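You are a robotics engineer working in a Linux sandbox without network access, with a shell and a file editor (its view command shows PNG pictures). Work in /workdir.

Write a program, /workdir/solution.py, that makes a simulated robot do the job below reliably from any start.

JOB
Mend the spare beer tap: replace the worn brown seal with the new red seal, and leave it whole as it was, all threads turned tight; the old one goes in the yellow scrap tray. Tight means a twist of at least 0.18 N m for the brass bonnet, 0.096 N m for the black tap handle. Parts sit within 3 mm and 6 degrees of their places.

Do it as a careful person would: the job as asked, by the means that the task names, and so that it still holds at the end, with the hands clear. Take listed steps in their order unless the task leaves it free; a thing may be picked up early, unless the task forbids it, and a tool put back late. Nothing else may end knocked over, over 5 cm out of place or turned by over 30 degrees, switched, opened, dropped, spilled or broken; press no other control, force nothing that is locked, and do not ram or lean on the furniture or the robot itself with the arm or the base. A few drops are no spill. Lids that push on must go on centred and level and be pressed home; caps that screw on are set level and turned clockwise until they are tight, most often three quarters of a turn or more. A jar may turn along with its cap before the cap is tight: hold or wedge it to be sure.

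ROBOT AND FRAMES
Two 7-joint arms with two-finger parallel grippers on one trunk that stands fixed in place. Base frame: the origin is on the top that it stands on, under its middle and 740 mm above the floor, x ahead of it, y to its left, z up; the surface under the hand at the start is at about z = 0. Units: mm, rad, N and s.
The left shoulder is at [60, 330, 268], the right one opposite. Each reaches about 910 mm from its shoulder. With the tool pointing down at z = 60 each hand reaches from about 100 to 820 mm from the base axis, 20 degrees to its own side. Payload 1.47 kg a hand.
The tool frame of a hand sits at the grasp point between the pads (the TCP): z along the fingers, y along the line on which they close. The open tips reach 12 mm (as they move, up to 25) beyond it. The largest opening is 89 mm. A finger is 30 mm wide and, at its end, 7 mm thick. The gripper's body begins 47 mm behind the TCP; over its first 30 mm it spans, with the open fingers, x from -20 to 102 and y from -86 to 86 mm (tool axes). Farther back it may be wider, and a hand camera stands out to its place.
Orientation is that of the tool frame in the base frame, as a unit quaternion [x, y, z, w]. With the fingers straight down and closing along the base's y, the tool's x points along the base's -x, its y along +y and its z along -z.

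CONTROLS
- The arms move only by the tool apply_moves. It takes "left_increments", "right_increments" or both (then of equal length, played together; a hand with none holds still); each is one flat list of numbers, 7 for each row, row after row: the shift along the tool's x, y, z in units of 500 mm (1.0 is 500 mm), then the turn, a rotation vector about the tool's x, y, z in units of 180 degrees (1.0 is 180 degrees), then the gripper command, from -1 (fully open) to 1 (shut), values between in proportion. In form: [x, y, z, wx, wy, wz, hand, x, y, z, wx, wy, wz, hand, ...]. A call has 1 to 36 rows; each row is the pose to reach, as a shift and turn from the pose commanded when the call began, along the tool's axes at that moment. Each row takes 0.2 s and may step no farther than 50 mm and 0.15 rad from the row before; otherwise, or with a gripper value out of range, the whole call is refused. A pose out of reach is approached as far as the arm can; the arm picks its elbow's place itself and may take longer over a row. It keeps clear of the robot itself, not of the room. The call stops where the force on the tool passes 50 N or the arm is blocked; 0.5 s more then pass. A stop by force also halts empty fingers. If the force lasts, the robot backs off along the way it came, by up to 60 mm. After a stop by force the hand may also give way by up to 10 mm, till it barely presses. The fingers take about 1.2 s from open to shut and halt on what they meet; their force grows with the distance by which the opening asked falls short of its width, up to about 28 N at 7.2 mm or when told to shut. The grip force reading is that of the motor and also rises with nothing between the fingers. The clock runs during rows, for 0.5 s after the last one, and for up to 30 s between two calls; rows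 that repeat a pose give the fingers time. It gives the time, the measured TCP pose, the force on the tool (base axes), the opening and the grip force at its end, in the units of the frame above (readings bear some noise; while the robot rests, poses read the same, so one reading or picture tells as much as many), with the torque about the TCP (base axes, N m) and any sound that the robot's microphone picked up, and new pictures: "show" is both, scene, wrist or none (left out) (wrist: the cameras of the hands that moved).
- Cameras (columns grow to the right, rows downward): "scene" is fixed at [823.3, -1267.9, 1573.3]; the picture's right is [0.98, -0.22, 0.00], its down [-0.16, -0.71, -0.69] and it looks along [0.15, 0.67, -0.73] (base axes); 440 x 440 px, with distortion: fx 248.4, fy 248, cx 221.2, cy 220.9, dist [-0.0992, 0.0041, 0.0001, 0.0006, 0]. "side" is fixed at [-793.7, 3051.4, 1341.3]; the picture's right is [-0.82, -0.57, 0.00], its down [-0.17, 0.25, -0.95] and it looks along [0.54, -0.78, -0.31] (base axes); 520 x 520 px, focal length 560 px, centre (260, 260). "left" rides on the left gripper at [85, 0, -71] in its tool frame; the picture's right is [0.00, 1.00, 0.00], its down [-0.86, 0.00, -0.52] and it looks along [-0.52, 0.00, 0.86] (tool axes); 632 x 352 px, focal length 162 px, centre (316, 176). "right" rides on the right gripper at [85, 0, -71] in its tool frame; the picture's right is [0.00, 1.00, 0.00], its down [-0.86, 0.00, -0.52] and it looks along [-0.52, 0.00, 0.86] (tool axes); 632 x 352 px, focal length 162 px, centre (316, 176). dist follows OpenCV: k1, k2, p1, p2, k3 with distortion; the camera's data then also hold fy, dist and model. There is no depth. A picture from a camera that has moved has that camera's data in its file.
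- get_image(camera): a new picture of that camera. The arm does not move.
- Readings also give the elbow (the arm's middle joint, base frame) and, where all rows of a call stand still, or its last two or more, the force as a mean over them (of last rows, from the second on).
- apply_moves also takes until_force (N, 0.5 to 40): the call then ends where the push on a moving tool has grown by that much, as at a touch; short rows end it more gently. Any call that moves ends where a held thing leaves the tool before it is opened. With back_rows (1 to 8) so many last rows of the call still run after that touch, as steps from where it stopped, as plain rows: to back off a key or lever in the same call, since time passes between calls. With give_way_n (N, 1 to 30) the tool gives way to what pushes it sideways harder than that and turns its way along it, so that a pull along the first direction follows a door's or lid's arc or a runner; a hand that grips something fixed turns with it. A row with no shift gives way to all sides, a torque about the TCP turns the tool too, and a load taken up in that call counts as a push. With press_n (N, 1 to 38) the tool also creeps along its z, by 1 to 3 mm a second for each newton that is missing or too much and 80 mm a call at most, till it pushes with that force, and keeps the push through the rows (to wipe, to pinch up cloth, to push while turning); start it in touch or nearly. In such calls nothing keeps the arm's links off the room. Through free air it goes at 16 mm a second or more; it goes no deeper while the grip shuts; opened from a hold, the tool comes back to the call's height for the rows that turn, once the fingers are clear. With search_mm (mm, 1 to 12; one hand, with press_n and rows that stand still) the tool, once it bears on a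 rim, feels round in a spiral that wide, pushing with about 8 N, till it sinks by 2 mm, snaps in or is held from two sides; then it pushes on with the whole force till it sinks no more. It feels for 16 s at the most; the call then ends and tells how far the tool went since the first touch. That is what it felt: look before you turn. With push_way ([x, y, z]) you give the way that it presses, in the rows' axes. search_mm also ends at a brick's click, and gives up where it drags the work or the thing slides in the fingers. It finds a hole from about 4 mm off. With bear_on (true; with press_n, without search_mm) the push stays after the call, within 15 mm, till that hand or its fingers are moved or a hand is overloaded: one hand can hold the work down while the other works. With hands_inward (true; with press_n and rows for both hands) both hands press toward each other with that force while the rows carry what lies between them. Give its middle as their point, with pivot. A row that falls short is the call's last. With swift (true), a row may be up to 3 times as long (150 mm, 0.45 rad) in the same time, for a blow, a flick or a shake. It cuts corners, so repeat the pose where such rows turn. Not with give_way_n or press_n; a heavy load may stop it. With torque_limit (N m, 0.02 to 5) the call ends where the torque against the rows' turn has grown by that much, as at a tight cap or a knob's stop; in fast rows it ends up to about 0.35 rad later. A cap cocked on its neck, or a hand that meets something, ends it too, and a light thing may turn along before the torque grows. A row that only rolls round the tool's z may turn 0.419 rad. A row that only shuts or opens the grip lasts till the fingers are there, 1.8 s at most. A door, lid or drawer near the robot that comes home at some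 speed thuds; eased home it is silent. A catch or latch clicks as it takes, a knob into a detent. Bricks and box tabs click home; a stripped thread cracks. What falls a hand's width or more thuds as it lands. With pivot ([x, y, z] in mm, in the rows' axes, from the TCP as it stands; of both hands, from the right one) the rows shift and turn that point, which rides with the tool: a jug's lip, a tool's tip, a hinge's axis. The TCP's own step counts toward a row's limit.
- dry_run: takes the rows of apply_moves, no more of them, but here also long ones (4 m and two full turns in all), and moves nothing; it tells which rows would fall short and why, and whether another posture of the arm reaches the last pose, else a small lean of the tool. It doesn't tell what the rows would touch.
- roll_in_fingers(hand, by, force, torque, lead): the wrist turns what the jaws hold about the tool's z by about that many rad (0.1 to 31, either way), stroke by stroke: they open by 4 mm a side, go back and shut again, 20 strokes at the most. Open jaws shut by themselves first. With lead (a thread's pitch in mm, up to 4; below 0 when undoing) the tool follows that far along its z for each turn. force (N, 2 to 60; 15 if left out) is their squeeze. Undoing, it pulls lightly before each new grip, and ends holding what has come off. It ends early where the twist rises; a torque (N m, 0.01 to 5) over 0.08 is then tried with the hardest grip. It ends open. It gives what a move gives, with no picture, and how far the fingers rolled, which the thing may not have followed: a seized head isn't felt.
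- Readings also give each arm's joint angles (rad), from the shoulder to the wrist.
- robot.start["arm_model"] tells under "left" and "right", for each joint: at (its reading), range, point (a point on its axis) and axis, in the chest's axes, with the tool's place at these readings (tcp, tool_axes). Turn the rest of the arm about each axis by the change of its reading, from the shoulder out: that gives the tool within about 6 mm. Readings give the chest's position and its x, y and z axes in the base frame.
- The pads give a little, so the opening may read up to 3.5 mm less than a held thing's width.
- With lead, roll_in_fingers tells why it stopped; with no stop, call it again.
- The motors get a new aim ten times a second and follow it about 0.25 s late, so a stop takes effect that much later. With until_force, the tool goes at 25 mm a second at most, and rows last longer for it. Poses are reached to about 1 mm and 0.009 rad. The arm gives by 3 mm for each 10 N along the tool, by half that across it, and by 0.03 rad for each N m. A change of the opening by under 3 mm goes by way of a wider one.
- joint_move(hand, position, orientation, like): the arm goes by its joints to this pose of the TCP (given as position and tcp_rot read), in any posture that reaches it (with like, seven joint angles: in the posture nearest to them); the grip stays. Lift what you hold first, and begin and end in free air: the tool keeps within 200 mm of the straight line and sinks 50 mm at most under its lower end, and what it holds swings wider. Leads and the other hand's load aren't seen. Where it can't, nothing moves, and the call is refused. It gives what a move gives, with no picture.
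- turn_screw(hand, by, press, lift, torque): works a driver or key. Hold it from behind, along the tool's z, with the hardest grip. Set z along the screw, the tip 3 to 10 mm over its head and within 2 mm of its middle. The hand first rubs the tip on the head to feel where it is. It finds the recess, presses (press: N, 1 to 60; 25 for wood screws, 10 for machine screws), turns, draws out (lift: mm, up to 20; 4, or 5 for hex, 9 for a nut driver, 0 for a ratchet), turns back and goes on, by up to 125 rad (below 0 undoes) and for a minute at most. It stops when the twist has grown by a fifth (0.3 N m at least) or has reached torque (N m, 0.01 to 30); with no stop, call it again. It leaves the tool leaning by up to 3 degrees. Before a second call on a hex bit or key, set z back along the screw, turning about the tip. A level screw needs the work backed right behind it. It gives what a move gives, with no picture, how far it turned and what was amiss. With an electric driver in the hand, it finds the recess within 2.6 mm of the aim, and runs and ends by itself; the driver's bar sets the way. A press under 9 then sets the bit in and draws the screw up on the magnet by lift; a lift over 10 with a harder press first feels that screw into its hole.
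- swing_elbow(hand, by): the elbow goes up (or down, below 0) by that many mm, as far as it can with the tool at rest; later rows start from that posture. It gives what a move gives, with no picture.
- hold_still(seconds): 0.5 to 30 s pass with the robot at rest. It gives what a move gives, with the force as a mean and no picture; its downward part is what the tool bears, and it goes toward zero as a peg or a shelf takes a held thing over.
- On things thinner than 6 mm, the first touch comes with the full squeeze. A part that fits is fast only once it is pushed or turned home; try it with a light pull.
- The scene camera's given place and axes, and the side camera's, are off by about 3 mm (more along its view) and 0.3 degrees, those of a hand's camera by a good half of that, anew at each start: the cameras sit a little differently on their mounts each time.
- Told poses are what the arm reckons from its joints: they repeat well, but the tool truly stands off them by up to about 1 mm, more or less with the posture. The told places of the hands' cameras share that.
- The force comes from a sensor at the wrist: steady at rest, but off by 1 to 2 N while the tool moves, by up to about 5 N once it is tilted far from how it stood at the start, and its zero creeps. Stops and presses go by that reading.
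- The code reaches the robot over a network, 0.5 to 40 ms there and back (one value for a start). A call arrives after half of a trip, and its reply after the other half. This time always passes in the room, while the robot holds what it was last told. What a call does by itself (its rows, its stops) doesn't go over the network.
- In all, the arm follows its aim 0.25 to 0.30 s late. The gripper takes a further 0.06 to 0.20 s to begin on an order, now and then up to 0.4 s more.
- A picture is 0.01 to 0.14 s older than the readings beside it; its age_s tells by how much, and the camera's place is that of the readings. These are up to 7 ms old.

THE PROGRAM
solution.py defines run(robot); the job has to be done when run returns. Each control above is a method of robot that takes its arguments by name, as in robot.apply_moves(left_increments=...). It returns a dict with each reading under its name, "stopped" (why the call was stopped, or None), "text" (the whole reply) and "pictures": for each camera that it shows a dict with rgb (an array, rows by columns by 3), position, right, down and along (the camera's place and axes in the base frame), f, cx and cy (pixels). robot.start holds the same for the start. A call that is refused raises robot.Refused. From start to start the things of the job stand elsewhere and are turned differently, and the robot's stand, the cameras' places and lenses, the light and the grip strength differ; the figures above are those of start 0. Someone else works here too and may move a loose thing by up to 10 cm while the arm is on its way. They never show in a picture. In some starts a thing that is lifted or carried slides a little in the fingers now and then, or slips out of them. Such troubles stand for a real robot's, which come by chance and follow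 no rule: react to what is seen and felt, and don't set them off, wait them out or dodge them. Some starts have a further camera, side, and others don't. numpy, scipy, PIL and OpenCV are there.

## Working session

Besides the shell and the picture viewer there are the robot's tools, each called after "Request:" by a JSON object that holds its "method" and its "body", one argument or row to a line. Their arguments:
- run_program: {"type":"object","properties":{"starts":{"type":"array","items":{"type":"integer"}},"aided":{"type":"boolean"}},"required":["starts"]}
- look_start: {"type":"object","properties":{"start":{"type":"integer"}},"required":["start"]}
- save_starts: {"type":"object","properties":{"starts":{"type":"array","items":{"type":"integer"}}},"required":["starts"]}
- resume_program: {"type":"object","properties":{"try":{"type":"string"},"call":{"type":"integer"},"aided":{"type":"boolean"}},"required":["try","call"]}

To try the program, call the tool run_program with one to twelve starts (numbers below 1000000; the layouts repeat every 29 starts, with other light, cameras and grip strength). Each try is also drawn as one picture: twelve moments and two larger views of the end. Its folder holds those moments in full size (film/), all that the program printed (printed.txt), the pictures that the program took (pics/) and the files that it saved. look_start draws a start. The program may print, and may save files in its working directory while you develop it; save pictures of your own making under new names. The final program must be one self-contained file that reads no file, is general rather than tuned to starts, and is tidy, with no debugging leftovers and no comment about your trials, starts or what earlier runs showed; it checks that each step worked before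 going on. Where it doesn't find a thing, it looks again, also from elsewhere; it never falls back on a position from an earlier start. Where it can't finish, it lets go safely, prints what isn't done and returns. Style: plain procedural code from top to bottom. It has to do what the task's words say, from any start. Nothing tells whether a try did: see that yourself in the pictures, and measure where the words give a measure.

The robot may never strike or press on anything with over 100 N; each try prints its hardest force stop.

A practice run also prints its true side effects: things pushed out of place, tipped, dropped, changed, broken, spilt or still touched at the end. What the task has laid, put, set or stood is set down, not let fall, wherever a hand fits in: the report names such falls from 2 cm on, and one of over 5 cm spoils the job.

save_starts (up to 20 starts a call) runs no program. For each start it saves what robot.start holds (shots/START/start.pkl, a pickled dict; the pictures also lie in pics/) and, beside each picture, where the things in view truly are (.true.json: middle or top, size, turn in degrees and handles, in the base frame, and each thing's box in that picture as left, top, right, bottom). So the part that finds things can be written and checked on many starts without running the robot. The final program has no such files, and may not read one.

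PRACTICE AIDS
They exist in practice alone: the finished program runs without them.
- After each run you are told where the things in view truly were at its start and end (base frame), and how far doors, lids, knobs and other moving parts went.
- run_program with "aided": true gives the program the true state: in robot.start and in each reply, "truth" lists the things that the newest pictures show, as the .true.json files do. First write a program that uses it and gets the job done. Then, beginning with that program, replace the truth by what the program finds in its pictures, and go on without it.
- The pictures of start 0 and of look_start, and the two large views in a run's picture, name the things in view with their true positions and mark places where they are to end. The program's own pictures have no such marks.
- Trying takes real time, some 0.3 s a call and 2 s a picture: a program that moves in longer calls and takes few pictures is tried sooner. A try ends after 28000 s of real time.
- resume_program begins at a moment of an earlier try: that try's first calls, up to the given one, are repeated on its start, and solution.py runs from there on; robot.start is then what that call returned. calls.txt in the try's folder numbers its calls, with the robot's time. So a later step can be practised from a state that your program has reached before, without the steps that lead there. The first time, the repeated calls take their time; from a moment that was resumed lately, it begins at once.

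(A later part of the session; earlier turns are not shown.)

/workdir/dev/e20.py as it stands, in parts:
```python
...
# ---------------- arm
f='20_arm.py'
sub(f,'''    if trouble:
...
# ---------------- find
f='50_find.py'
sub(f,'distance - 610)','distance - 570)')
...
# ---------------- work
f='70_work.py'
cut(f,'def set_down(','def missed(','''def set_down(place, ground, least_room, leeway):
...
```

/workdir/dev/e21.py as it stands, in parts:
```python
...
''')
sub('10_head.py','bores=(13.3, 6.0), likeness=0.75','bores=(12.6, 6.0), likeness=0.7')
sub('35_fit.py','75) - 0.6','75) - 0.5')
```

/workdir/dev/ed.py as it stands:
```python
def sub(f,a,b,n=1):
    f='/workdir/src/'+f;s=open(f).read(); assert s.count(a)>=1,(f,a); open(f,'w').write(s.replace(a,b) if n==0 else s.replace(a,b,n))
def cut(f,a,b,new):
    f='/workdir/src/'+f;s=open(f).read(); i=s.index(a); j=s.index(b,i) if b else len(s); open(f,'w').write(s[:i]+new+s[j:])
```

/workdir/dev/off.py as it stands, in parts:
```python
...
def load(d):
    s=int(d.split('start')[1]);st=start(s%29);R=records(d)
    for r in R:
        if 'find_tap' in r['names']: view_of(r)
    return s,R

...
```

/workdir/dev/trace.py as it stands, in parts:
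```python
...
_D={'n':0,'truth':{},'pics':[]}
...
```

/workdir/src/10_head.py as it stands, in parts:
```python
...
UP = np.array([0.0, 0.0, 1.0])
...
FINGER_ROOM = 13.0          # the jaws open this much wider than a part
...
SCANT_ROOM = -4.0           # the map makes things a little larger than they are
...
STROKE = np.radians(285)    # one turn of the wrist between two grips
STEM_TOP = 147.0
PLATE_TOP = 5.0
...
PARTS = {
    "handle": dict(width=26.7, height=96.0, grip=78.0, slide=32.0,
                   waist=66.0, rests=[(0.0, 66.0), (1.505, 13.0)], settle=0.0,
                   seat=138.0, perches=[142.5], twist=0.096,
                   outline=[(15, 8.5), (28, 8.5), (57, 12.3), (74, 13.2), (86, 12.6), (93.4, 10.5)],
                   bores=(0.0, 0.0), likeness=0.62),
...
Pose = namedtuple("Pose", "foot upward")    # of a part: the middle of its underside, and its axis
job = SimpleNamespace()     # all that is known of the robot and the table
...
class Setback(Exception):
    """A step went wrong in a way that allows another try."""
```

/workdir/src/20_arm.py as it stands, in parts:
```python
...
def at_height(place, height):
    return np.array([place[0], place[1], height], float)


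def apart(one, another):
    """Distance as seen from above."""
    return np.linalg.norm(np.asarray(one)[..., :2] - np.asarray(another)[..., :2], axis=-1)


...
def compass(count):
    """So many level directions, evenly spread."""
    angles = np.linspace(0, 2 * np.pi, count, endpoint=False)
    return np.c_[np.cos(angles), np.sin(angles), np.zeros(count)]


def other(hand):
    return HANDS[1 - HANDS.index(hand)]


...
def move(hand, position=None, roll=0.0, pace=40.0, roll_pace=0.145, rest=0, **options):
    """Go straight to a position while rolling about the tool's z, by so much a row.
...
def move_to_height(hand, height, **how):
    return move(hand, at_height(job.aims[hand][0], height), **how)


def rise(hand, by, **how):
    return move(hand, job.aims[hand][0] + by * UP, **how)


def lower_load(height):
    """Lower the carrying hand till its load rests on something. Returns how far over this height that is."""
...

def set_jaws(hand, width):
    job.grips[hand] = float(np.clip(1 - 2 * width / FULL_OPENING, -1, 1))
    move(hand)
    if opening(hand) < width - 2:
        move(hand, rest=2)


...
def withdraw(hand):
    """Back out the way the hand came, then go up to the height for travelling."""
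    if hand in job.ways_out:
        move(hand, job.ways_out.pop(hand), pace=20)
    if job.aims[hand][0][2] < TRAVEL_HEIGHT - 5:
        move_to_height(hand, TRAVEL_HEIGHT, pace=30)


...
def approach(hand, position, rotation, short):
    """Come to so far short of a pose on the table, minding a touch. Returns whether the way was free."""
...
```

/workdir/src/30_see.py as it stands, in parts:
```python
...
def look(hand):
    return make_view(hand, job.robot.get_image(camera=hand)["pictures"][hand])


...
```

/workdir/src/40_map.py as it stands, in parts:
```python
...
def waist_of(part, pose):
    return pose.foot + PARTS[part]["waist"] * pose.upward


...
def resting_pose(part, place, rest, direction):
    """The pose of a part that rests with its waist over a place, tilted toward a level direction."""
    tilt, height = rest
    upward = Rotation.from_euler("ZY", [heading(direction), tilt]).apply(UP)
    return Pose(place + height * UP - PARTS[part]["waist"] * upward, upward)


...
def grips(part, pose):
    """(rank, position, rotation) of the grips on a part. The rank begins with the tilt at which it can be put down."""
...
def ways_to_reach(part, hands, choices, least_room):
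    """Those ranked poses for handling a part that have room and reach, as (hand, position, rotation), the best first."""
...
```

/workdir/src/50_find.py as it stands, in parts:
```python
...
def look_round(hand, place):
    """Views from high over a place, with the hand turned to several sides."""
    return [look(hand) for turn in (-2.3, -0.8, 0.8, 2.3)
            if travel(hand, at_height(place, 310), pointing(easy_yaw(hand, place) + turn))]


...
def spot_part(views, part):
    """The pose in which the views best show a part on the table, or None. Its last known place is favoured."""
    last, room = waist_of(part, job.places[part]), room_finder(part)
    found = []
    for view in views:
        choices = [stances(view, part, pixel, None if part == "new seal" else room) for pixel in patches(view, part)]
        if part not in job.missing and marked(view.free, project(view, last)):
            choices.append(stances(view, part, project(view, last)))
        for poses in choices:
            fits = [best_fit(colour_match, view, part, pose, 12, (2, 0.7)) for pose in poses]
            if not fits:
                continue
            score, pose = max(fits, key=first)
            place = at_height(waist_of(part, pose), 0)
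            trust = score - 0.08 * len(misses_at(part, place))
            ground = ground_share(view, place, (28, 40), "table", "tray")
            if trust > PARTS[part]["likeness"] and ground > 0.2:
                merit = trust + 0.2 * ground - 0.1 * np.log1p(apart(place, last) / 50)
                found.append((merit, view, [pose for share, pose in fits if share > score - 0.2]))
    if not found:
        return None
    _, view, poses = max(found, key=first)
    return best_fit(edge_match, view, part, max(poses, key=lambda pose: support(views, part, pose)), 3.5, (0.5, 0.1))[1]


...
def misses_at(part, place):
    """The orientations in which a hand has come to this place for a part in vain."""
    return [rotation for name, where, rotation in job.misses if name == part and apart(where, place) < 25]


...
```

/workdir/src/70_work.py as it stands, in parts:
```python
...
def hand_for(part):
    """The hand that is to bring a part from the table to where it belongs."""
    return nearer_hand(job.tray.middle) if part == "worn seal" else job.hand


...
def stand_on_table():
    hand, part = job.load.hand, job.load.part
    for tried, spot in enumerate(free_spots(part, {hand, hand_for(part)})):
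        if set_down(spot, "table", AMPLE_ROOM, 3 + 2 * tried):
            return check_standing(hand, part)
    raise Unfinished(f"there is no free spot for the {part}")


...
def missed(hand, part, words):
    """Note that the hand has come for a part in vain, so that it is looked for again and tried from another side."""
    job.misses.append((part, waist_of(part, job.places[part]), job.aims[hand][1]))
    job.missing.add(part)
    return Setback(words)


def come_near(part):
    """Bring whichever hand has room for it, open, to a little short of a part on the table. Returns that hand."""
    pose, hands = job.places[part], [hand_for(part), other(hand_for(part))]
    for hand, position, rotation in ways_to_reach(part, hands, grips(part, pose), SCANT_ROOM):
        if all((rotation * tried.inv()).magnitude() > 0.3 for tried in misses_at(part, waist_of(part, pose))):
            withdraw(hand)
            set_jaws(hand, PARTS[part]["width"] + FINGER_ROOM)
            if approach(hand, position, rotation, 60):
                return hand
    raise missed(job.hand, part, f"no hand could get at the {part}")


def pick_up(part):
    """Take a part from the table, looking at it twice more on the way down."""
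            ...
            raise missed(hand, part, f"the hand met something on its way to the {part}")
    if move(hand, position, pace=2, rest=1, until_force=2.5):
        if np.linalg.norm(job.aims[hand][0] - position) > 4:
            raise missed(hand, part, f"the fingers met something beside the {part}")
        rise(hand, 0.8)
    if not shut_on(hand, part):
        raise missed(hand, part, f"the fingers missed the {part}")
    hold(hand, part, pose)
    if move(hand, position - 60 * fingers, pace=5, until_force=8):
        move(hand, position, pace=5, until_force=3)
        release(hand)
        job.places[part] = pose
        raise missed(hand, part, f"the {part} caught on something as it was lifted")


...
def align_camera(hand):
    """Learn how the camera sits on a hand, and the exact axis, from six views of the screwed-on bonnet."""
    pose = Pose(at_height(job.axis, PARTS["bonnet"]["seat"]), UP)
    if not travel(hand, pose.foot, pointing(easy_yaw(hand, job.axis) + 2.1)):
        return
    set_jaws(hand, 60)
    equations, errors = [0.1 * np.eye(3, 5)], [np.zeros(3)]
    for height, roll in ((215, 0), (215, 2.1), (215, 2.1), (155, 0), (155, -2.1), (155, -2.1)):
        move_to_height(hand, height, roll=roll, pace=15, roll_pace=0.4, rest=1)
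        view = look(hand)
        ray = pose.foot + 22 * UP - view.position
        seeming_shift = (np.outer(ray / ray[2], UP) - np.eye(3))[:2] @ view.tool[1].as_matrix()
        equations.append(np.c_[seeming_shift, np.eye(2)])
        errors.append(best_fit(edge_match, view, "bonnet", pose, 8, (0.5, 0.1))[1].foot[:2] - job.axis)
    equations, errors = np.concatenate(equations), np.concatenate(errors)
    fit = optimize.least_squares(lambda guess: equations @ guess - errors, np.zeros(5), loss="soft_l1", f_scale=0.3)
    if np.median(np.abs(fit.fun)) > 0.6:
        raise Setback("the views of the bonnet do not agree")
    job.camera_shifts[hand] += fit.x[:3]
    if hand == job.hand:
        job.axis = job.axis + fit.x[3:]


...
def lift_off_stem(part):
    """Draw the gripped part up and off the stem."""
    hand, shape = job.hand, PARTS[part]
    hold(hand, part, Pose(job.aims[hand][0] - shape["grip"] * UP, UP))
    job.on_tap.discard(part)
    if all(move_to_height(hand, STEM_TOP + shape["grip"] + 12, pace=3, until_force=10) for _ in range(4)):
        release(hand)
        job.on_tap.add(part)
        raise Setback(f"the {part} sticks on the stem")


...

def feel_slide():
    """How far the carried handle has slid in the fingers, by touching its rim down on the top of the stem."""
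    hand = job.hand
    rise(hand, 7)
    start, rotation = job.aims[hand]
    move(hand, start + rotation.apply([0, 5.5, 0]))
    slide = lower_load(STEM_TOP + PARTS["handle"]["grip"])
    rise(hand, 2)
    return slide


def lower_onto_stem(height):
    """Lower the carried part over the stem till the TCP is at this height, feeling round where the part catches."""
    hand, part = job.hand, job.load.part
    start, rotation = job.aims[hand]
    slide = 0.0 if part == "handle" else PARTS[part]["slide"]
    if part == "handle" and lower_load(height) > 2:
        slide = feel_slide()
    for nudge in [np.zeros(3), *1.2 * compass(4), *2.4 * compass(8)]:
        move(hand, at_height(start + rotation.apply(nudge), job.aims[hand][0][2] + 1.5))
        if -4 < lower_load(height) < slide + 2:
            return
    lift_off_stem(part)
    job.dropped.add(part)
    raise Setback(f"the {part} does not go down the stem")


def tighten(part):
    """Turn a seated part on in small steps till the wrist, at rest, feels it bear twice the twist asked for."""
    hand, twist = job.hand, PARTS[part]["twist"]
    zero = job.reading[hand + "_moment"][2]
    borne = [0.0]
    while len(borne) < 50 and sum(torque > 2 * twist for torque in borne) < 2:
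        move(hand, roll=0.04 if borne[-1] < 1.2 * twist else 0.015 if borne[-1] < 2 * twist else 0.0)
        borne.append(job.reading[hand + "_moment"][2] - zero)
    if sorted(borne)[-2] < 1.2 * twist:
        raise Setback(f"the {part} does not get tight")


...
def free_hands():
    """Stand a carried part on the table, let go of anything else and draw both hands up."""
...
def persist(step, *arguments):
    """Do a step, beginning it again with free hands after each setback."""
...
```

View /workdir/view/b22.png

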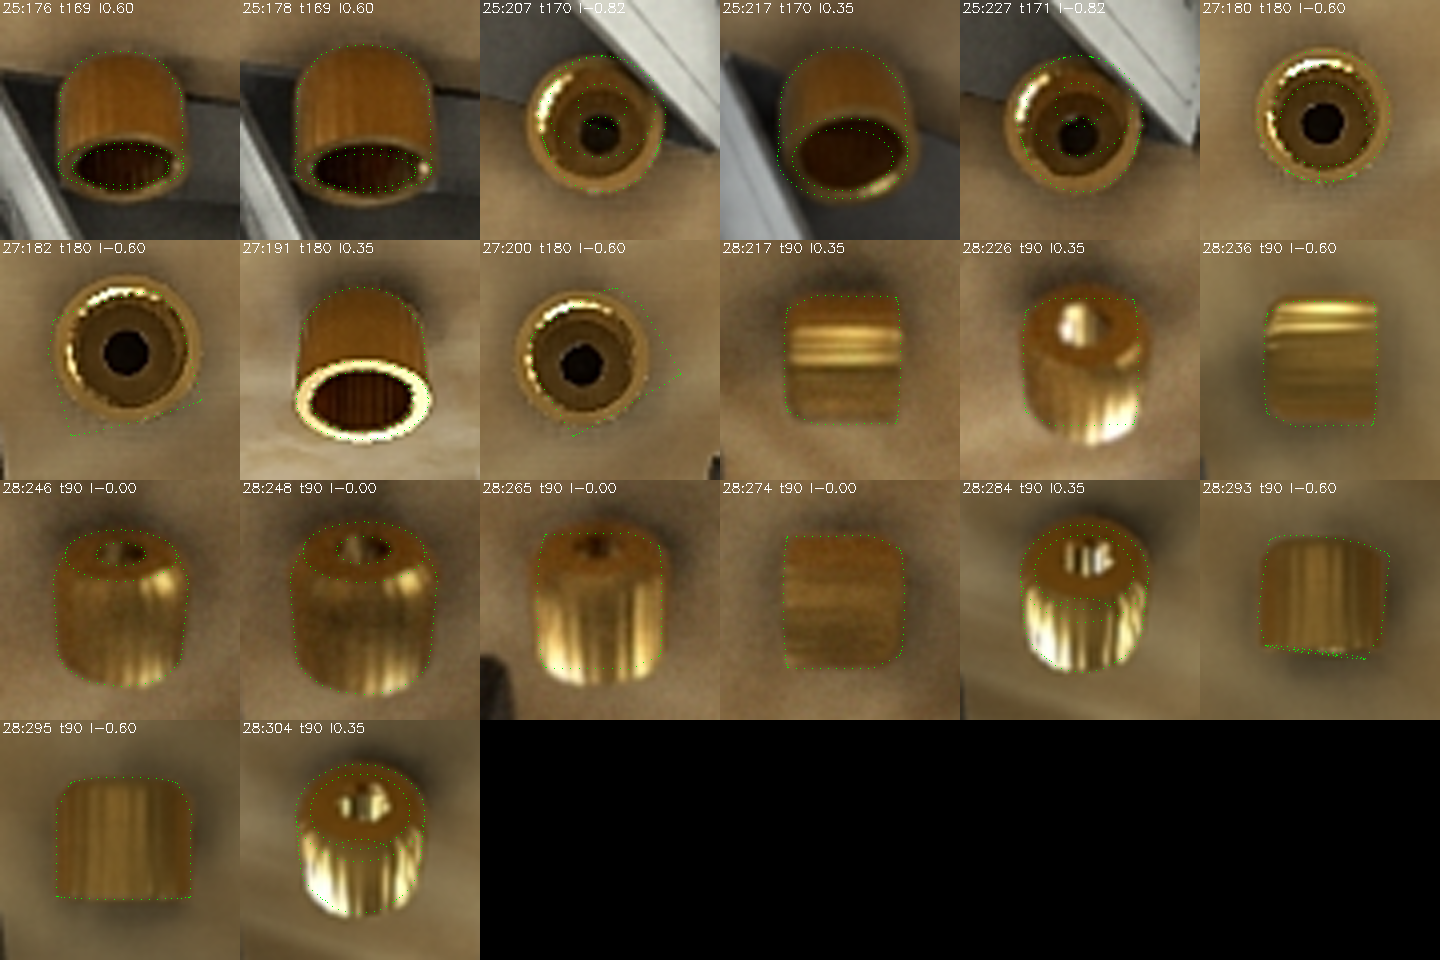

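```bash
cd /workdir && n=$(grep -n "caught" runs/017_start17/trace.txt | head -1 | cut -d: -f1); sed -n "$((n-16)),$((n+1))p" runs/017_start17/trace.txt | sed 's/Mz [-0-9.]* //' | cut -c1-170; sed -n "$n,\$p" runs/017_start17/trace.txt | grep "DRY\|SPOT" | head -5| cut -c1-200; echo; n=$(grep -n "did not take" runs/017_start11/trace.txt | head -1 | cut -d: -f1); sed -n "$((n-18)),$((n))p" runs/017_start11/trace.txt | cut -c1-170;  grep "bonnet:.*\(lower_onto\|screw_on\)" runs/017_start11/trace.txt | sed -n '8,24p' | cut -c1-170
```

```text
188 347.9 r new seal:travel/swing_to/joint_move [296.9, -280.2, 290.5] e -34.5 90.0 F [0.7, -0.4, -0.7] op 35.1 0.1  
189 DRY new seal:come_near/approach/in_reach every row is in reach
190 349.5 r new seal:pick_up/come_near/approach [296.8, -279.7, 149.5] e -34.5 90.2 F [0.7, -0.4, -0.3] op 35.1 0.1  
191 352.0 r new seal:pick_up/come_near/approach [297.1, -280.3, 104.9] e -34.5 90.1 F [0.8, -0.3, -0.2] op 35.1 0.1  
192 354.0 r new seal:pick_up/come_near/approach [297.0, -263.0, 80.2] e -34.5 90.1 F [0.8, -0.1, -0.4] op 35.1 0.0  
193 PIC r new seal:pick_up/look true [297.0, -228.0, 4.0] yaw -177.0 tilt 0 in tool [14.3 -0.4 82.6]
   SPOT new seal (array([ 297.78, -229.16,    4.  ]), array([0., 0., 1.])) true ([297.0, -228.0, 4.0], 0)
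194 355.4 r new seal:pick_up [297.5, -257.7, 67.7] e -34.5 90.1 F [0.6, -0.5, -0.3] op 35.1 0.1  
195 PIC r new seal:pick_up/look true [297.0, -228.0, 4.0] yaw -177.0 tilt 0 in tool [11.6  0.2 69.3]
   SPOT new seal (array([ 297.19, -228.45,    4.  ]), array([0., 0., 1.])) true ([297.0, -228.0, 4.0], 0)
196 356.5 r new seal:pick_up [297.5, -257.8, 67.8] e -34.5 90.1 F [0.4, -0.2, -0.4] op 35.1 0.1  
197 361.9 r new seal:pick_up [297.4, -232.0, 30.9] e -34.5 90.1 F [0.7, 0.0, -0.2] op 35.1 0.0  
198 363.2 r new seal:pick_up/shut_on/set_jaws [291.9, -232.5, 29.6] e -34.4 90.0 F [-9.1, -5.2, 2.2] op 22.4 27.7  
199 364.2 r new seal:pick_up [291.9, -232.9, 29.9] e -34.2 90.0 F [0.4, 0.0, -0.6] op 22.4 27.9 TOUCH 
200 364.9 r new seal:pick_up [291.8, -232.8, 29.8] e -34.2 90.1 F [0.6, -0.3, -0.5] op 22.4 27.0  
201 366.1 r new seal:pick_up/release/set_jaws [291.8, -232.8, 29.8] e -34.2 90.1 F [0.8, -0.2, -0.3] op 35.1 0.0  
##### Trying again: the new seal caught on something as it was lifted.
202 367.7 r None:free_hands/withdraw [292.2, -280.8, 104.3] e -34.1 90.0 F [0.6, -0.1, -0.6] op 35.1 0.2  
   SPOT new seal None true ([297.0, -228.0, 4.0], 0)
   SPOT new seal (array([ 290.7 , -229.02,    4.  ]), array([0., 0., 1.])) true ([292.0, -228.0, 4.0], 0)
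   SPOT new seal None true ([292.0, -228.0, 4.0], 0)
   SPOT new seal (array([ 290.12, -229.43,    4.  ]), array([0., 0., 1.])) true ([292.0, -228.0, 4.0], 0)
   SPOT new seal None true ([292.0, -228.0, 4.0], 0)

270 480.8 l bonnet:pick_up [272.5, 158.0, 30.0] e 0.1 164.9 F [0.3, 0.2, 0.2] Mz 0.02 op 46.4 0.0  
271 482.2 l bonnet:pick_up/shut_on/set_jaws [272.5, 157.9, 30.0] e 0.1 164.9 F [0.1, 0.6, 0.3] Mz 0.02 op 33.6 28.1  
272 485.1 l bonnet:pick_up [272.1, 158.3, 89.7] e 0.1 164.9 F [0.4, 0.2, -1.0] Mz 0.02 op 33.6 28.2  
273 486.0 l bonnet:travel/swing_to/withdraw [272.4, 158.3, 120.4] e 0.1 164.9 F [0.3, 0.5, -0.9] Mz 0.0 op 33.6 27.8  
274 487.7 l bonnet:travel/swing_to/withdraw [272.6, 157.9, 289.8] e 0.0 164.9 F [0.8, 0.2, -1.3] Mz 0.02 op 33.6 28.4  
275 489.7 l bonnet:travel/swing_to/joint_move [331.6, 39.4, 289.9] e 0.2 133.2 F [0.1, 0.4, -1.0] Mz 0.02 op 33.6 27.8  
276 492.2 l bonnet:put_on/go_over_tap [331.7, 39.6, 290.0] e -0.1 -84.8 F [0.4, 0.4, -1.1] Mz 0.02 op 33.6 28.3  
277 494.5 l bonnet:put_on/go_over_tap [331.9, 37.9, 205.8] e -0.1 -84.8 F [0.5, 0.4, -1.2] Mz 0.01 op 33.6 28.2  
278 496.2 l bonnet:put_on [331.8, 38.8, 185.4] e -0.1 -84.8 F [0.3, 0.1, -0.6] Mz 0.01 op 33.6 28.0  
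279 496.9 l bonnet:put_on/lower_onto_stem [331.8, 38.8, 186.4] e -0.2 -84.8 F [0.4, 0.1, -1.2] Mz 0.02 op 33.6 28.2  
280 503.1 l bonnet:put_on/lower_onto_stem/lower_load [331.7, 38.6, 143.1] e -0.1 -84.8 F [-0.2, 0.5, -0.6] Mz 0.01 op 33.6 27.6 TOUCH 
281 503.9 l bonnet:put_on/lower_onto_stem/lower_load [331.8, 38.6, 145.0] e -0.1 -84.8 F [0.3, 0.1, -0.9] Mz 0.02 op 33.6 27.8  
282 505.1 l bonnet:put_on/lower_onto_stem/lower_load [331.9, 38.4, 143.2] e -0.1 -84.8 F [0.1, 0.7, 0.0] Mz 0.01 op 33.6 27.3 TOUCH 
283 505.8 l bonnet:put_on/screw_on [331.9, 38.4, 143.2] e -0.1 -84.8 F [-0.5, 1.4, 2.3] Mz 0.0 op 33.6 27.8  
284 513.4 l bonnet:put_on/screw_on [331.2, 38.5, 140.6] e 0.4 -9.8 F [-2.3, 1.3, -0.9] Mz 0.01 op 33.6 27.9  
285 514.1 l bonnet:put_on/screw_on [331.5, 38.7, 141.7] e 0.4 -9.6 F [-2.5, 1.0, -1.7] Mz 0.01 op 33.6 27.7  
286 515.2 l bonnet:put_on/screw_on/comes_away [332.0, 38.5, 145.5] e 0.2 -9.5 F [0.5, 0.2, -0.9] Mz 0.02 op 33.6 28.6  
287 518.7 l bonnet:put_on/screw_on/lift_off_stem [332.1, 38.5, 189.3] e 0.2 -9.5 F [0.4, 0.2, -1.2] Mz 0.02 op 33.6 27.8  
##### Trying again: the bonnet's thread did not take.
286 515.2 l bonnet:put_on/screw_on/comes_away [332.0, 38.5, 145.5] e 0.2 -9.5 F [0.5, 0.2, -0.9] Mz 0.02 op 33.6 28.6  
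287 518.7 l bonnet:put_on/screw_on/lift_off_stem [332.1, 38.5, 189.3] e 0.2 -9.5 F [0.4, 0.2, -1.2] Mz 0.02 op 33.6 27.8  
321 569.6 l bonnet:put_on/lower_onto_stem [331.9, 38.5, 186.7] e 0.0 -84.7 F [0.3, 0.2, -0.6] Mz 0.02 op 33.6 27.7  
322 575.5 l bonnet:put_on/lower_onto_stem/lower_load [331.6, 38.4, 146.0] e 0.0 -84.7 F [0.5, 0.5, -0.2] Mz 0.03 op 33.6 27.9 TOUCH 
323 576.2 l bonnet:put_on/lower_onto_stem/lower_load [331.8, 38.5, 147.7] e 0.0 -84.7 F [0.3, 0.5, -0.5] Mz 0.02 op 33.6 28.2  
324 577.3 l bonnet:put_on/lower_onto_stem/lower_load [331.8, 38.4, 145.2] e 0.0 -84.7 F [0.3, 0.1, -0.4] Mz 0.02 op 33.6 27.6 TOUCH 
325 578.0 l bonnet:put_on/lower_onto_stem/lower_load [331.7, 38.5, 147.3] e 0.0 -84.7 F [0.3, 0.0, -0.9] Mz 0.02 op 33.6 28.2  
326 579.4 l bonnet:put_on/lower_onto_stem/lower_load [331.5, 38.7, 144.2] e 0.0 -84.7 F [0.1, 0.4, 0.0] Mz 0.03 op 33.6 28.7 TOUCH 
327 580.1 l bonnet:put_on/lower_onto_stem/lower_load [331.7, 38.7, 146.2] e 0.0 -84.7 F [0.8, 0.4, -1.0] Mz 0.02 op 33.6 27.3  
328 581.3 l bonnet:put_on/lower_onto_stem/lower_load [331.6, 38.8, 144.4] e 0.0 -84.7 F [0.3, 1.1, 0.0] Mz 0.02 op 33.6 28.1 TOUCH 
329 582.0 l bonnet:put_on/screw_on [331.6, 38.8, 144.4] e 0.0 -84.7 F [-0.2, 1.7, 2.3] Mz 0.03 op 33.6 27.9  
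330 589.6 l bonnet:put_on/screw_on [330.6, 38.9, 141.5] e 0.1 -9.8 F [-2.8, 0.7, -0.3] Mz 0.04 op 33.6 27.7  
331 590.3 l bonnet:put_on/screw_on [330.6, 39.1, 142.4] e 0.1 -9.8 F [-2.5, -0.3, -2.1] Mz 0.03 op 33.6 28.1  
332 591.4 l bonnet:put_on/screw_on/comes_away [331.5, 38.4, 146.7] e 0.0 -9.6 F [-0.9, 0.9, -0.2] Mz 0.01 op 33.6 27.9  
333 594.9 l bonnet:put_on/screw_on/lift_off_stem [331.9, 38.3, 189.2] e 0.0 -9.6 F [0.1, 0.1, -0.9] Mz 0.02 op 33.6 27.9  
367 647.7 l bonnet:put_on/lower_onto_stem [331.9, 38.2, 187.1] e -0.2 -84.7 F [0.4, 0.5, -0.9] Mz 0.02 op 33.6 27.9  
368 652.6 l bonnet:put_on/lower_onto_stem/lower_load [331.9, 38.5, 154.0] e -0.2 -84.7 F [0.2, 0.2, -0.8] Mz 0.02 op 33.6 27.9 TOUCH 
```

```bash
cd /workdir && for d in runs/017_* runs/016_*; do echo $d $(grep "^shifts" $d/trace.txt | sed 's/array//g') "| felt" $(grep "handle:take_off/unscrew/lower_round" $d/trace.txt | head -1 | cut -d' ' -f3,5,6) "| then" $(grep "bonnet:take_off/unscrew/lower_round" $d/trace.txt | head -1 | cut -d' ' -f5,6); done; grep "feel_axis\|handle:grip_anew/shut\|bonnet:grip_anew/shut\|bonnet:take_off/unscrew " runs/017_start11/trace.txt | head -24 | cut -c1-150
```

```text
runs/017_start10 shifts {'right': ([ 1.58, 0.88, -3.64]), 'left': ([ 4.34, 0.67, -1.61])} axis [329.68 39.8 ] | felt r [330.3, 40.4, | then [329.6, 39.6,
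runs/017_start11 shifts {'right': ([ 1.47, 0.88, -1.21]), 'left': ([ 0.71, 2.32, -0.98])} axis [331.59 38.57] | felt l [330.5, 39.2, | then [331.5, 38.5,
runs/017_start17 shifts {'right': ([ 0.96, -1.37, -0.14]), 'left': ([ 1.6 , -1.19, -2.61])} axis [ 330.26 -210.08] | felt r [330.4, -209.9, | then [330.2, -210.2,
runs/017_start21 shifts {'right': ([ 0.8, 0.6, -1.6]), 'left': ([-0.17, -2.25, 0.34])} axis [ 330.01 -109.28] | felt l [329.9, -110.0, | then [329.8, -109.6,
runs/017_start24 shifts {'right': ([ 0.19, -1.05, -0.96]), 'left': ([ 3.29, -2.12, -1.98])} axis [ 329.56 -109.99] | felt l [329.8, -110.4, | then [329.7, -110.0,
runs/017_start25 shifts {'right': ([-2.18, 1.53, -0.34]), 'left': ([0.37, 0.52, 0.09])} axis [280.11 90.05] | felt r [280.1, 89.8, | then [280.2, 90.1,
runs/017_start27 shifts {'right': ([ 0.45, -0.41, -0.74]), 'left': ([ 0.69, -0.91, 0.48])} axis [330.14 -9.99] | felt r [329.9, -10.4, | then [330.2, -10.2,
runs/017_start28 shifts {'right': ([-0.86, -1.66, 0.89]), 'left': ([ 1.64, -1.36, -1.26])} axis [ 330.15 -109.89] | felt r [329.3, -110.1, | then [330.1, -109.7,
runs/017_start4 shifts {'right': ([ 1.81, -1.21, -2.89]), 'left': ([ 2.15, -0.42, -3.75])} axis [280.72 -9.88] | felt r [280.8, -10.4, | then [280.9, -9.9,
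runs/017_start8 shifts {'right': ([ 1.33, 3.15, -3.3 ]), 'left': ([ 2.03, 0.68, -3.41])} axis [280.03 89.36] | felt l [280.1, 90.3, | then [279.8, 89.2,
runs/016_start10 shifts {'right': ([ 1.6 , 0.92, -3.91]), 'left': ([ 3.96, 0.8 , -0.96])} axis [329.88 40.05] | felt r [330.1, 39.9, | then [329.9, 40.3,
runs/016_start14 shifts {'right': ([ 0.57, 0.3 , -2.36]), 'left': ([ 0.32, -1.6 , -0.64])} axis [330.54 89.71] | felt r [330.5, 89.9, | then [330.5, 89.8,
runs/016_start17 shifts {'right': ([ 0.55, -1.19, 0.64]), 'left': ([-0.11, -1.27, -0.44])} axis [ 329.26 -210.6 ] | felt l [329.5, -210.1, | then [329.5, -210.6,
runs/016_start21 shifts {'right': ([ 0.55, 0.64, -1.26]), 'left': ([ 0.18, -2.26, -0.27])} axis [ 330.02 -109.2 ] | felt l [330.0, -109.7, | then [329.7, -109.5,
runs/016_start25 shifts {'right': ([-1.55, 1.48, -0.94]), 'left': ([ 0.62, 0.5 , -0.16])} axis [280.12 89.97] | felt r [280.1, 90.0, | then [279.8, 90.1,
runs/016_start8 shifts {'right': ([ 0.88, 3.13, -2.65]), 'left': ([0., 0., 0.])} axis [280.07 89.8 ] | felt l [280.1, 89.9, | then [280.3, 89.7,
10 19.4 l handle:feel_axis/lower_round/set_jaws [160.2, 750.3, 399.7] e -0.1 -103.4 F [0.4, 0.2, -0.1] Mz 0.0 op 40.0 0.0  
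13 27.4 l handle:feel_axis/lower_round/go_over_tap [330.8, 40.3, 283.8] e -0.0 133.3 F [0.1, 0.3, 0.0] Mz 0.0 op 40.0 0.2  
14 31.5 l handle:feel_axis/lower_round [331.3, 40.3, 215.8] e -0.0 133.3 F [0.4, 0.7, -0.3] Mz 0.0 op 40.0 0.0  
15 32.9 l handle:grip_anew/shut_on/set_jaws [330.4, 39.5, 216.3] e 0.0 133.1 F [-1.8, -1.6, 0.0] Mz -0.03 op 26.2 27.7  
17 34.7 l handle:feel_axis/grip_anew [330.3, 39.4, 216.1] e 0.0 133.1 F [0.3, 0.2, -0.1] Mz 0.0 op 39.0 0.1  
18 36.1 l handle:feel_axis/grip_anew [330.3, 39.9, 216.0] e -0.1 42.9 F [0.6, 0.4, -0.1] Mz 0.01 op 39.0 0.1  
19 37.4 l handle:grip_anew/shut_on/set_jaws [330.9, 39.5, 216.0] e -0.1 42.9 F [2.3, -1.4, 0.1] Mz -0.02 op 26.2 27.9  
21 39.2 l handle:feel_axis/grip_anew [330.8, 39.6, 215.9] e -0.1 42.9 F [0.5, 0.4, 0.1] Mz 0.0 op 39.0 0.1  
22 41.4 l handle:feel_axis/grip_anew [330.6, 38.8, 216.3] e 0.3 -136.7 F [0.1, 0.5, 0.3] Mz 0.0 op 39.0 0.0  
23 42.5 l handle:grip_anew/shut_on/set_jaws [330.6, 39.2, 216.2] e 0.3 -136.7 F [0.2, 0.1, 1.0] Mz -0.01 op 26.2 27.5  
25 45.2 l handle:feel_axis/grip_anew [330.9, 39.5, 215.9] e 0.1 132.9 F [0.5, 0.4, -0.1] Mz 0.01 op 39.0 0.0  
26 46.5 l handle:grip_anew/shut_on/set_jaws [330.5, 39.1, 216.0] e 0.1 132.7 F [0.3, 0.3, -0.1] Mz -0.05 op 26.2 27.7  
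34 58.3 l handle:grip_anew/shut_on/set_jaws [330.8, 39.1, 216.1] e -0.2 -9.5 F [0.4, 0.1, 0.1] Mz -0.02 op 26.2 28.3  
40 73.3 l handle:grip_anew/shut_on/set_jaws [330.2, 39.1, 217.8] e 0.0 -9.6 F [0.7, 0.5, 0.5] Mz 0.0 op 26.2 28.0  
46 88.0 l handle:grip_anew/shut_on/set_jaws [330.9, 39.1, 218.2] e -0.1 -9.8 F [0.4, 1.0, 0.2] Mz -0.03 op 26.9 27.8  
52 105.0 l handle:grip_anew/shut_on/set_jaws [330.4, 39.2, 220.0] e -0.2 -9.8 F [0.6, -0.6, -0.4] Mz -0.01 op 26.9 27.8  
107 194.3 l bonnet:grip_anew/shut_on/set_jaws [331.4, 38.8, 130.5] e 0.1 -9.8 F [0.4, 2.0, 0.7] Mz 0.06 op 33.3 28.3  
108 201.8 l bonnet:take_off/unscrew [330.9, 38.6, 131.9] e -0.1 -84.3 F [-2.8, 1.3, 1.0] Mz -0.03 op 32.6 28.1  
113 210.1 l bonnet:grip_anew/shut_on/set_jaws [331.3, 38.8, 132.3] e -0.1 -9.6 F [0.6, 0.4, 0.0] Mz 0.02 op 33.6 28.1  
114 217.6 l bonnet:take_off/unscrew [331.1, 38.5, 133.2] e -0.1 -84.3 F [-2.2, 1.7, 1.2] Mz -0.02 op 33.6 27.5  
119 225.9 l bonnet:grip_anew/shut_on/set_jaws [331.1, 38.9, 132.9] e 0.1 -9.6 F [-0.8, 2.8, 1.3] Mz -0.03 op 32.6 27.7  
120 233.4 l bonnet:take_off/unscrew [331.1, 38.8, 134.0] e -0.2 -84.3 F [-2.6, 1.6, 1.1] Mz -0.03 op 32.6 27.9  
125 241.7 l bonnet:grip_anew/shut_on/set_jaws [331.5, 39.0, 134.3] e 0.2 -9.6 F [0.5, 0.3, 0.1] Mz -0.01 op 33.6 28.0  
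126 249.2 l bonnet:take_off/unscrew [331.5, 38.6, 135.1] e 0.0 -84.6 F [0.3, 0.3, 0.0] Mz 0.0 op 33.6 27.8  
```

```bash
cd /workdir && for p in bonnet handle; do grep -h -B1 "$p:put_on/screw_on " runs/01[67]*/trace.txt | grep lower_load | sed 's/.*, \([0-9.]*\)\] e.*/\1/' | tr '\n' ' '; echo; done; cd dev && cat > e22.py <<'E'
from ed import *
f='70_work.py'
sub(f,'''    if hand == job.hand:
        job.axis = job.axis + fit.x[3:]
''','')
sub(f,'"""Learn how the camera sits on a hand, and the exact axis, from six views of the screwed-on bonnet."""','"""Learn how the camera sits on a hand from six views of the screwed-on bonnet."""')
cut(f,'def feel_slide(','def tighten(','''def feel_slide():
    """How far the carried bonnet or handle has slid in the fingers, by touching its rim down on the stem's top."""
    hand, shape = job.hand, PARTS[job.load.part]
    start, rotation = job.aims[hand]
    move(hand, start + rotation.apply([0, shape["outline"][0][1] - 2, 0]))
    slide = lower_load(STEM_TOP + shape["grip"])
    rise(hand, 2)
    return max(slide, 0)


def lower_onto_stem(height):
    """Lower the carried part over the stem till the TCP is at this height, feeling round where the part catches."""
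    hand, part = job.hand, job.load.part
    start, rotation = job.aims[hand]
    slide = feel_slide() if "twist" in PARTS[part] else PARTS[part]["slide"]
    for nudge in [np.zeros(3), *1.2 * compass(4), *2.4 * compass(8)]:
        move(hand, at_height(start + rotation.apply(nudge), job.aims[hand][0][2] + 1.5))
        if -4 < lower_load(height) < slide + 2.2:
            return
    lift_off_stem(part)
    job.dropped.add(part)
    raise Setback(f"the {part} does not go down the stem")


''')
sub('10_head.py','STEM_TOP = 147.0','STEM_TOP = 146.3')
sub(f,'''    if move(hand, position - 60 * fingers, pace=5, until_force=8):
''','''    if not draw_out(hand, position - 60 * fingers):
''')
sub(f,'''    if all(move_to_height(hand, STEM_TOP + shape["grip"] + 12, pace=3, until_force=10) for _ in range(4)):
''','''    if not draw_out(hand, at_height(job.aims[hand][0], STEM_TOP + shape["grip"] + 12)):
''')
sub('20_arm.py','''def set_jaws(''','''def draw_out(hand, position):
    """Go slowly to a position, a little more firmly each time that the load rubs. Returns whether it got there."""
    return not all(move(hand, position, pace=4, until_force=force) for force in (8, 10, 14, 18))


def set_jaws(''')
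cut(f,'''    pose, hands = job.places[part], [hand_for''','''    raise missed(job.hand, part, f"no hand''','''    pose, hands = job.places[part], [hand_for(part), other(hand_for(part))]
    tried = misses_at(part, waist_of(part, pose))
    fresh = [grip for grip in grips(part, pose) if all((grip[2] * old.inv()).magnitude() > 0.3 for old in tried)]
    for choices in (fresh, grips(part, pose)):
        for hand, position, rotation in islice(ways_to_reach(part, hands, choices, SCANT_ROOM), 12):
            withdraw(hand)
            set_jaws(hand, PARTS[part]["width"] + FINGER_ROOM)
            if approach(hand, position, rotation, 60):
                return hand
''')
sub('50_find.py','trust = score - 0.08 * len(misses_at(part, place))\n            ground','ground')
sub('50_find.py','''            if trust > PARTS[part]["likeness"] and ground > 0.2:
                merit = trust + 0.2 * ground - 0.1 * np.log1p(apart(place, last) / 50)
''','''            if score > PARTS[part]["likeness"] and ground > 0.2:
                merit = score + 0.2 * ground - 0.1 * np.log1p(apart(place, last) / 50) - 0.08 * len(misses_at(part, place))
''')
E
python3 e22.py; cat > x2.py <<'E'


# ======== practice only: labelled views of the bonnet in all its rests ========
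_X={'mirror':1}
_look=look
def _true(): return np.array(_D['truth']['bonnet']['centre'],float)
_sp0=spot_part
def spot_part(views,part):
    if part!='bonnet' or not views: return _sp0(views,part)
    t=_D['truth']['bonnet'];tilt=t['tilt'] if _X['mirror']>0 else 180-t['tilt'];rest=PARTS[part]['rests'][int(round(tilt/90))]
    d=np.array([-np.sin(np.radians(t['yaw'])),np.cos(np.radians(t['yaw'])),0]);d=d if d@job.places[part].upward>0 else -d
    return resting_pose(part,at_height(_true(),0),rest,d)
def _views(rng):
    part='bonnet';P=job.places[part];c=waist_of(part,P)
    print('LABEL',_D['n'],(P.upward*_X['mirror']).tolist(),file=_D['spy'].log)
    look_round(job.hand,c+np.r_[rng.normal(size=2)*50,0])
    G=list(grips(part,P))
    if abs(P.upward[2])<.5: G=G*3+[g for g in grips(part,Pose(at_height(c,0),UP)) if rng.random()<.1]
    G=[(rng.random(),g[1],g[2]) for g in G];done=[]
    for hand,position,rotation in ways_to_reach(part,[job.hand],G,5):
        if any((rotation*o.inv()).magnitude()<.1 for o in done): continue
        withdraw(hand);set_jaws(hand,46)
        if approach(hand,position,rotation,rng.uniform(45,60)): look(hand);done.append(rotation)
        if len(done)>=(9 if abs(P.upward[2])<.5 else 5): break
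    print('END',_D['n'],file=_D['spy'].log);free_hands()
def _tip():
    try: free_hands();pick_up('bonnet');stand_on_table()
    except Setback as e: print(e)
    free_hands()
_carry=carry
def carry(part,deliver):
    if part=='washer' and 'done' not in _X:
        _X['done']=1;rng=np.random.default_rng(int(job.robot.start['pictures']['left']['rgb'].sum())%100003)
        _views(rng)
        _X['mirror']=-1;job.places['bonnet']=spot_part([1],'bonnet')
        _tip()
        if 'bonnet' not in job.missing: _views(rng)
        _tip()
        if 'bonnet' not in job.missing: _views(rng)
        _X['mirror']=1;P=job.places['bonnet'];job.places['bonnet']=Pose(P.foot+27*P.upward,-P.upward)
        persist(_carry,'bonnet',stand_on_table);free_hands()
    _carry(part,deliver)
E
./mk.sh dev dev/x2.py
```

```text
135.2 134.5 135.3 143.2 144.4 135.9 135.4 135.2 135.4 135.7 
219.6 221.2 220.1 235.5 220.2 220.2 219.7 
1496 solution.py
```

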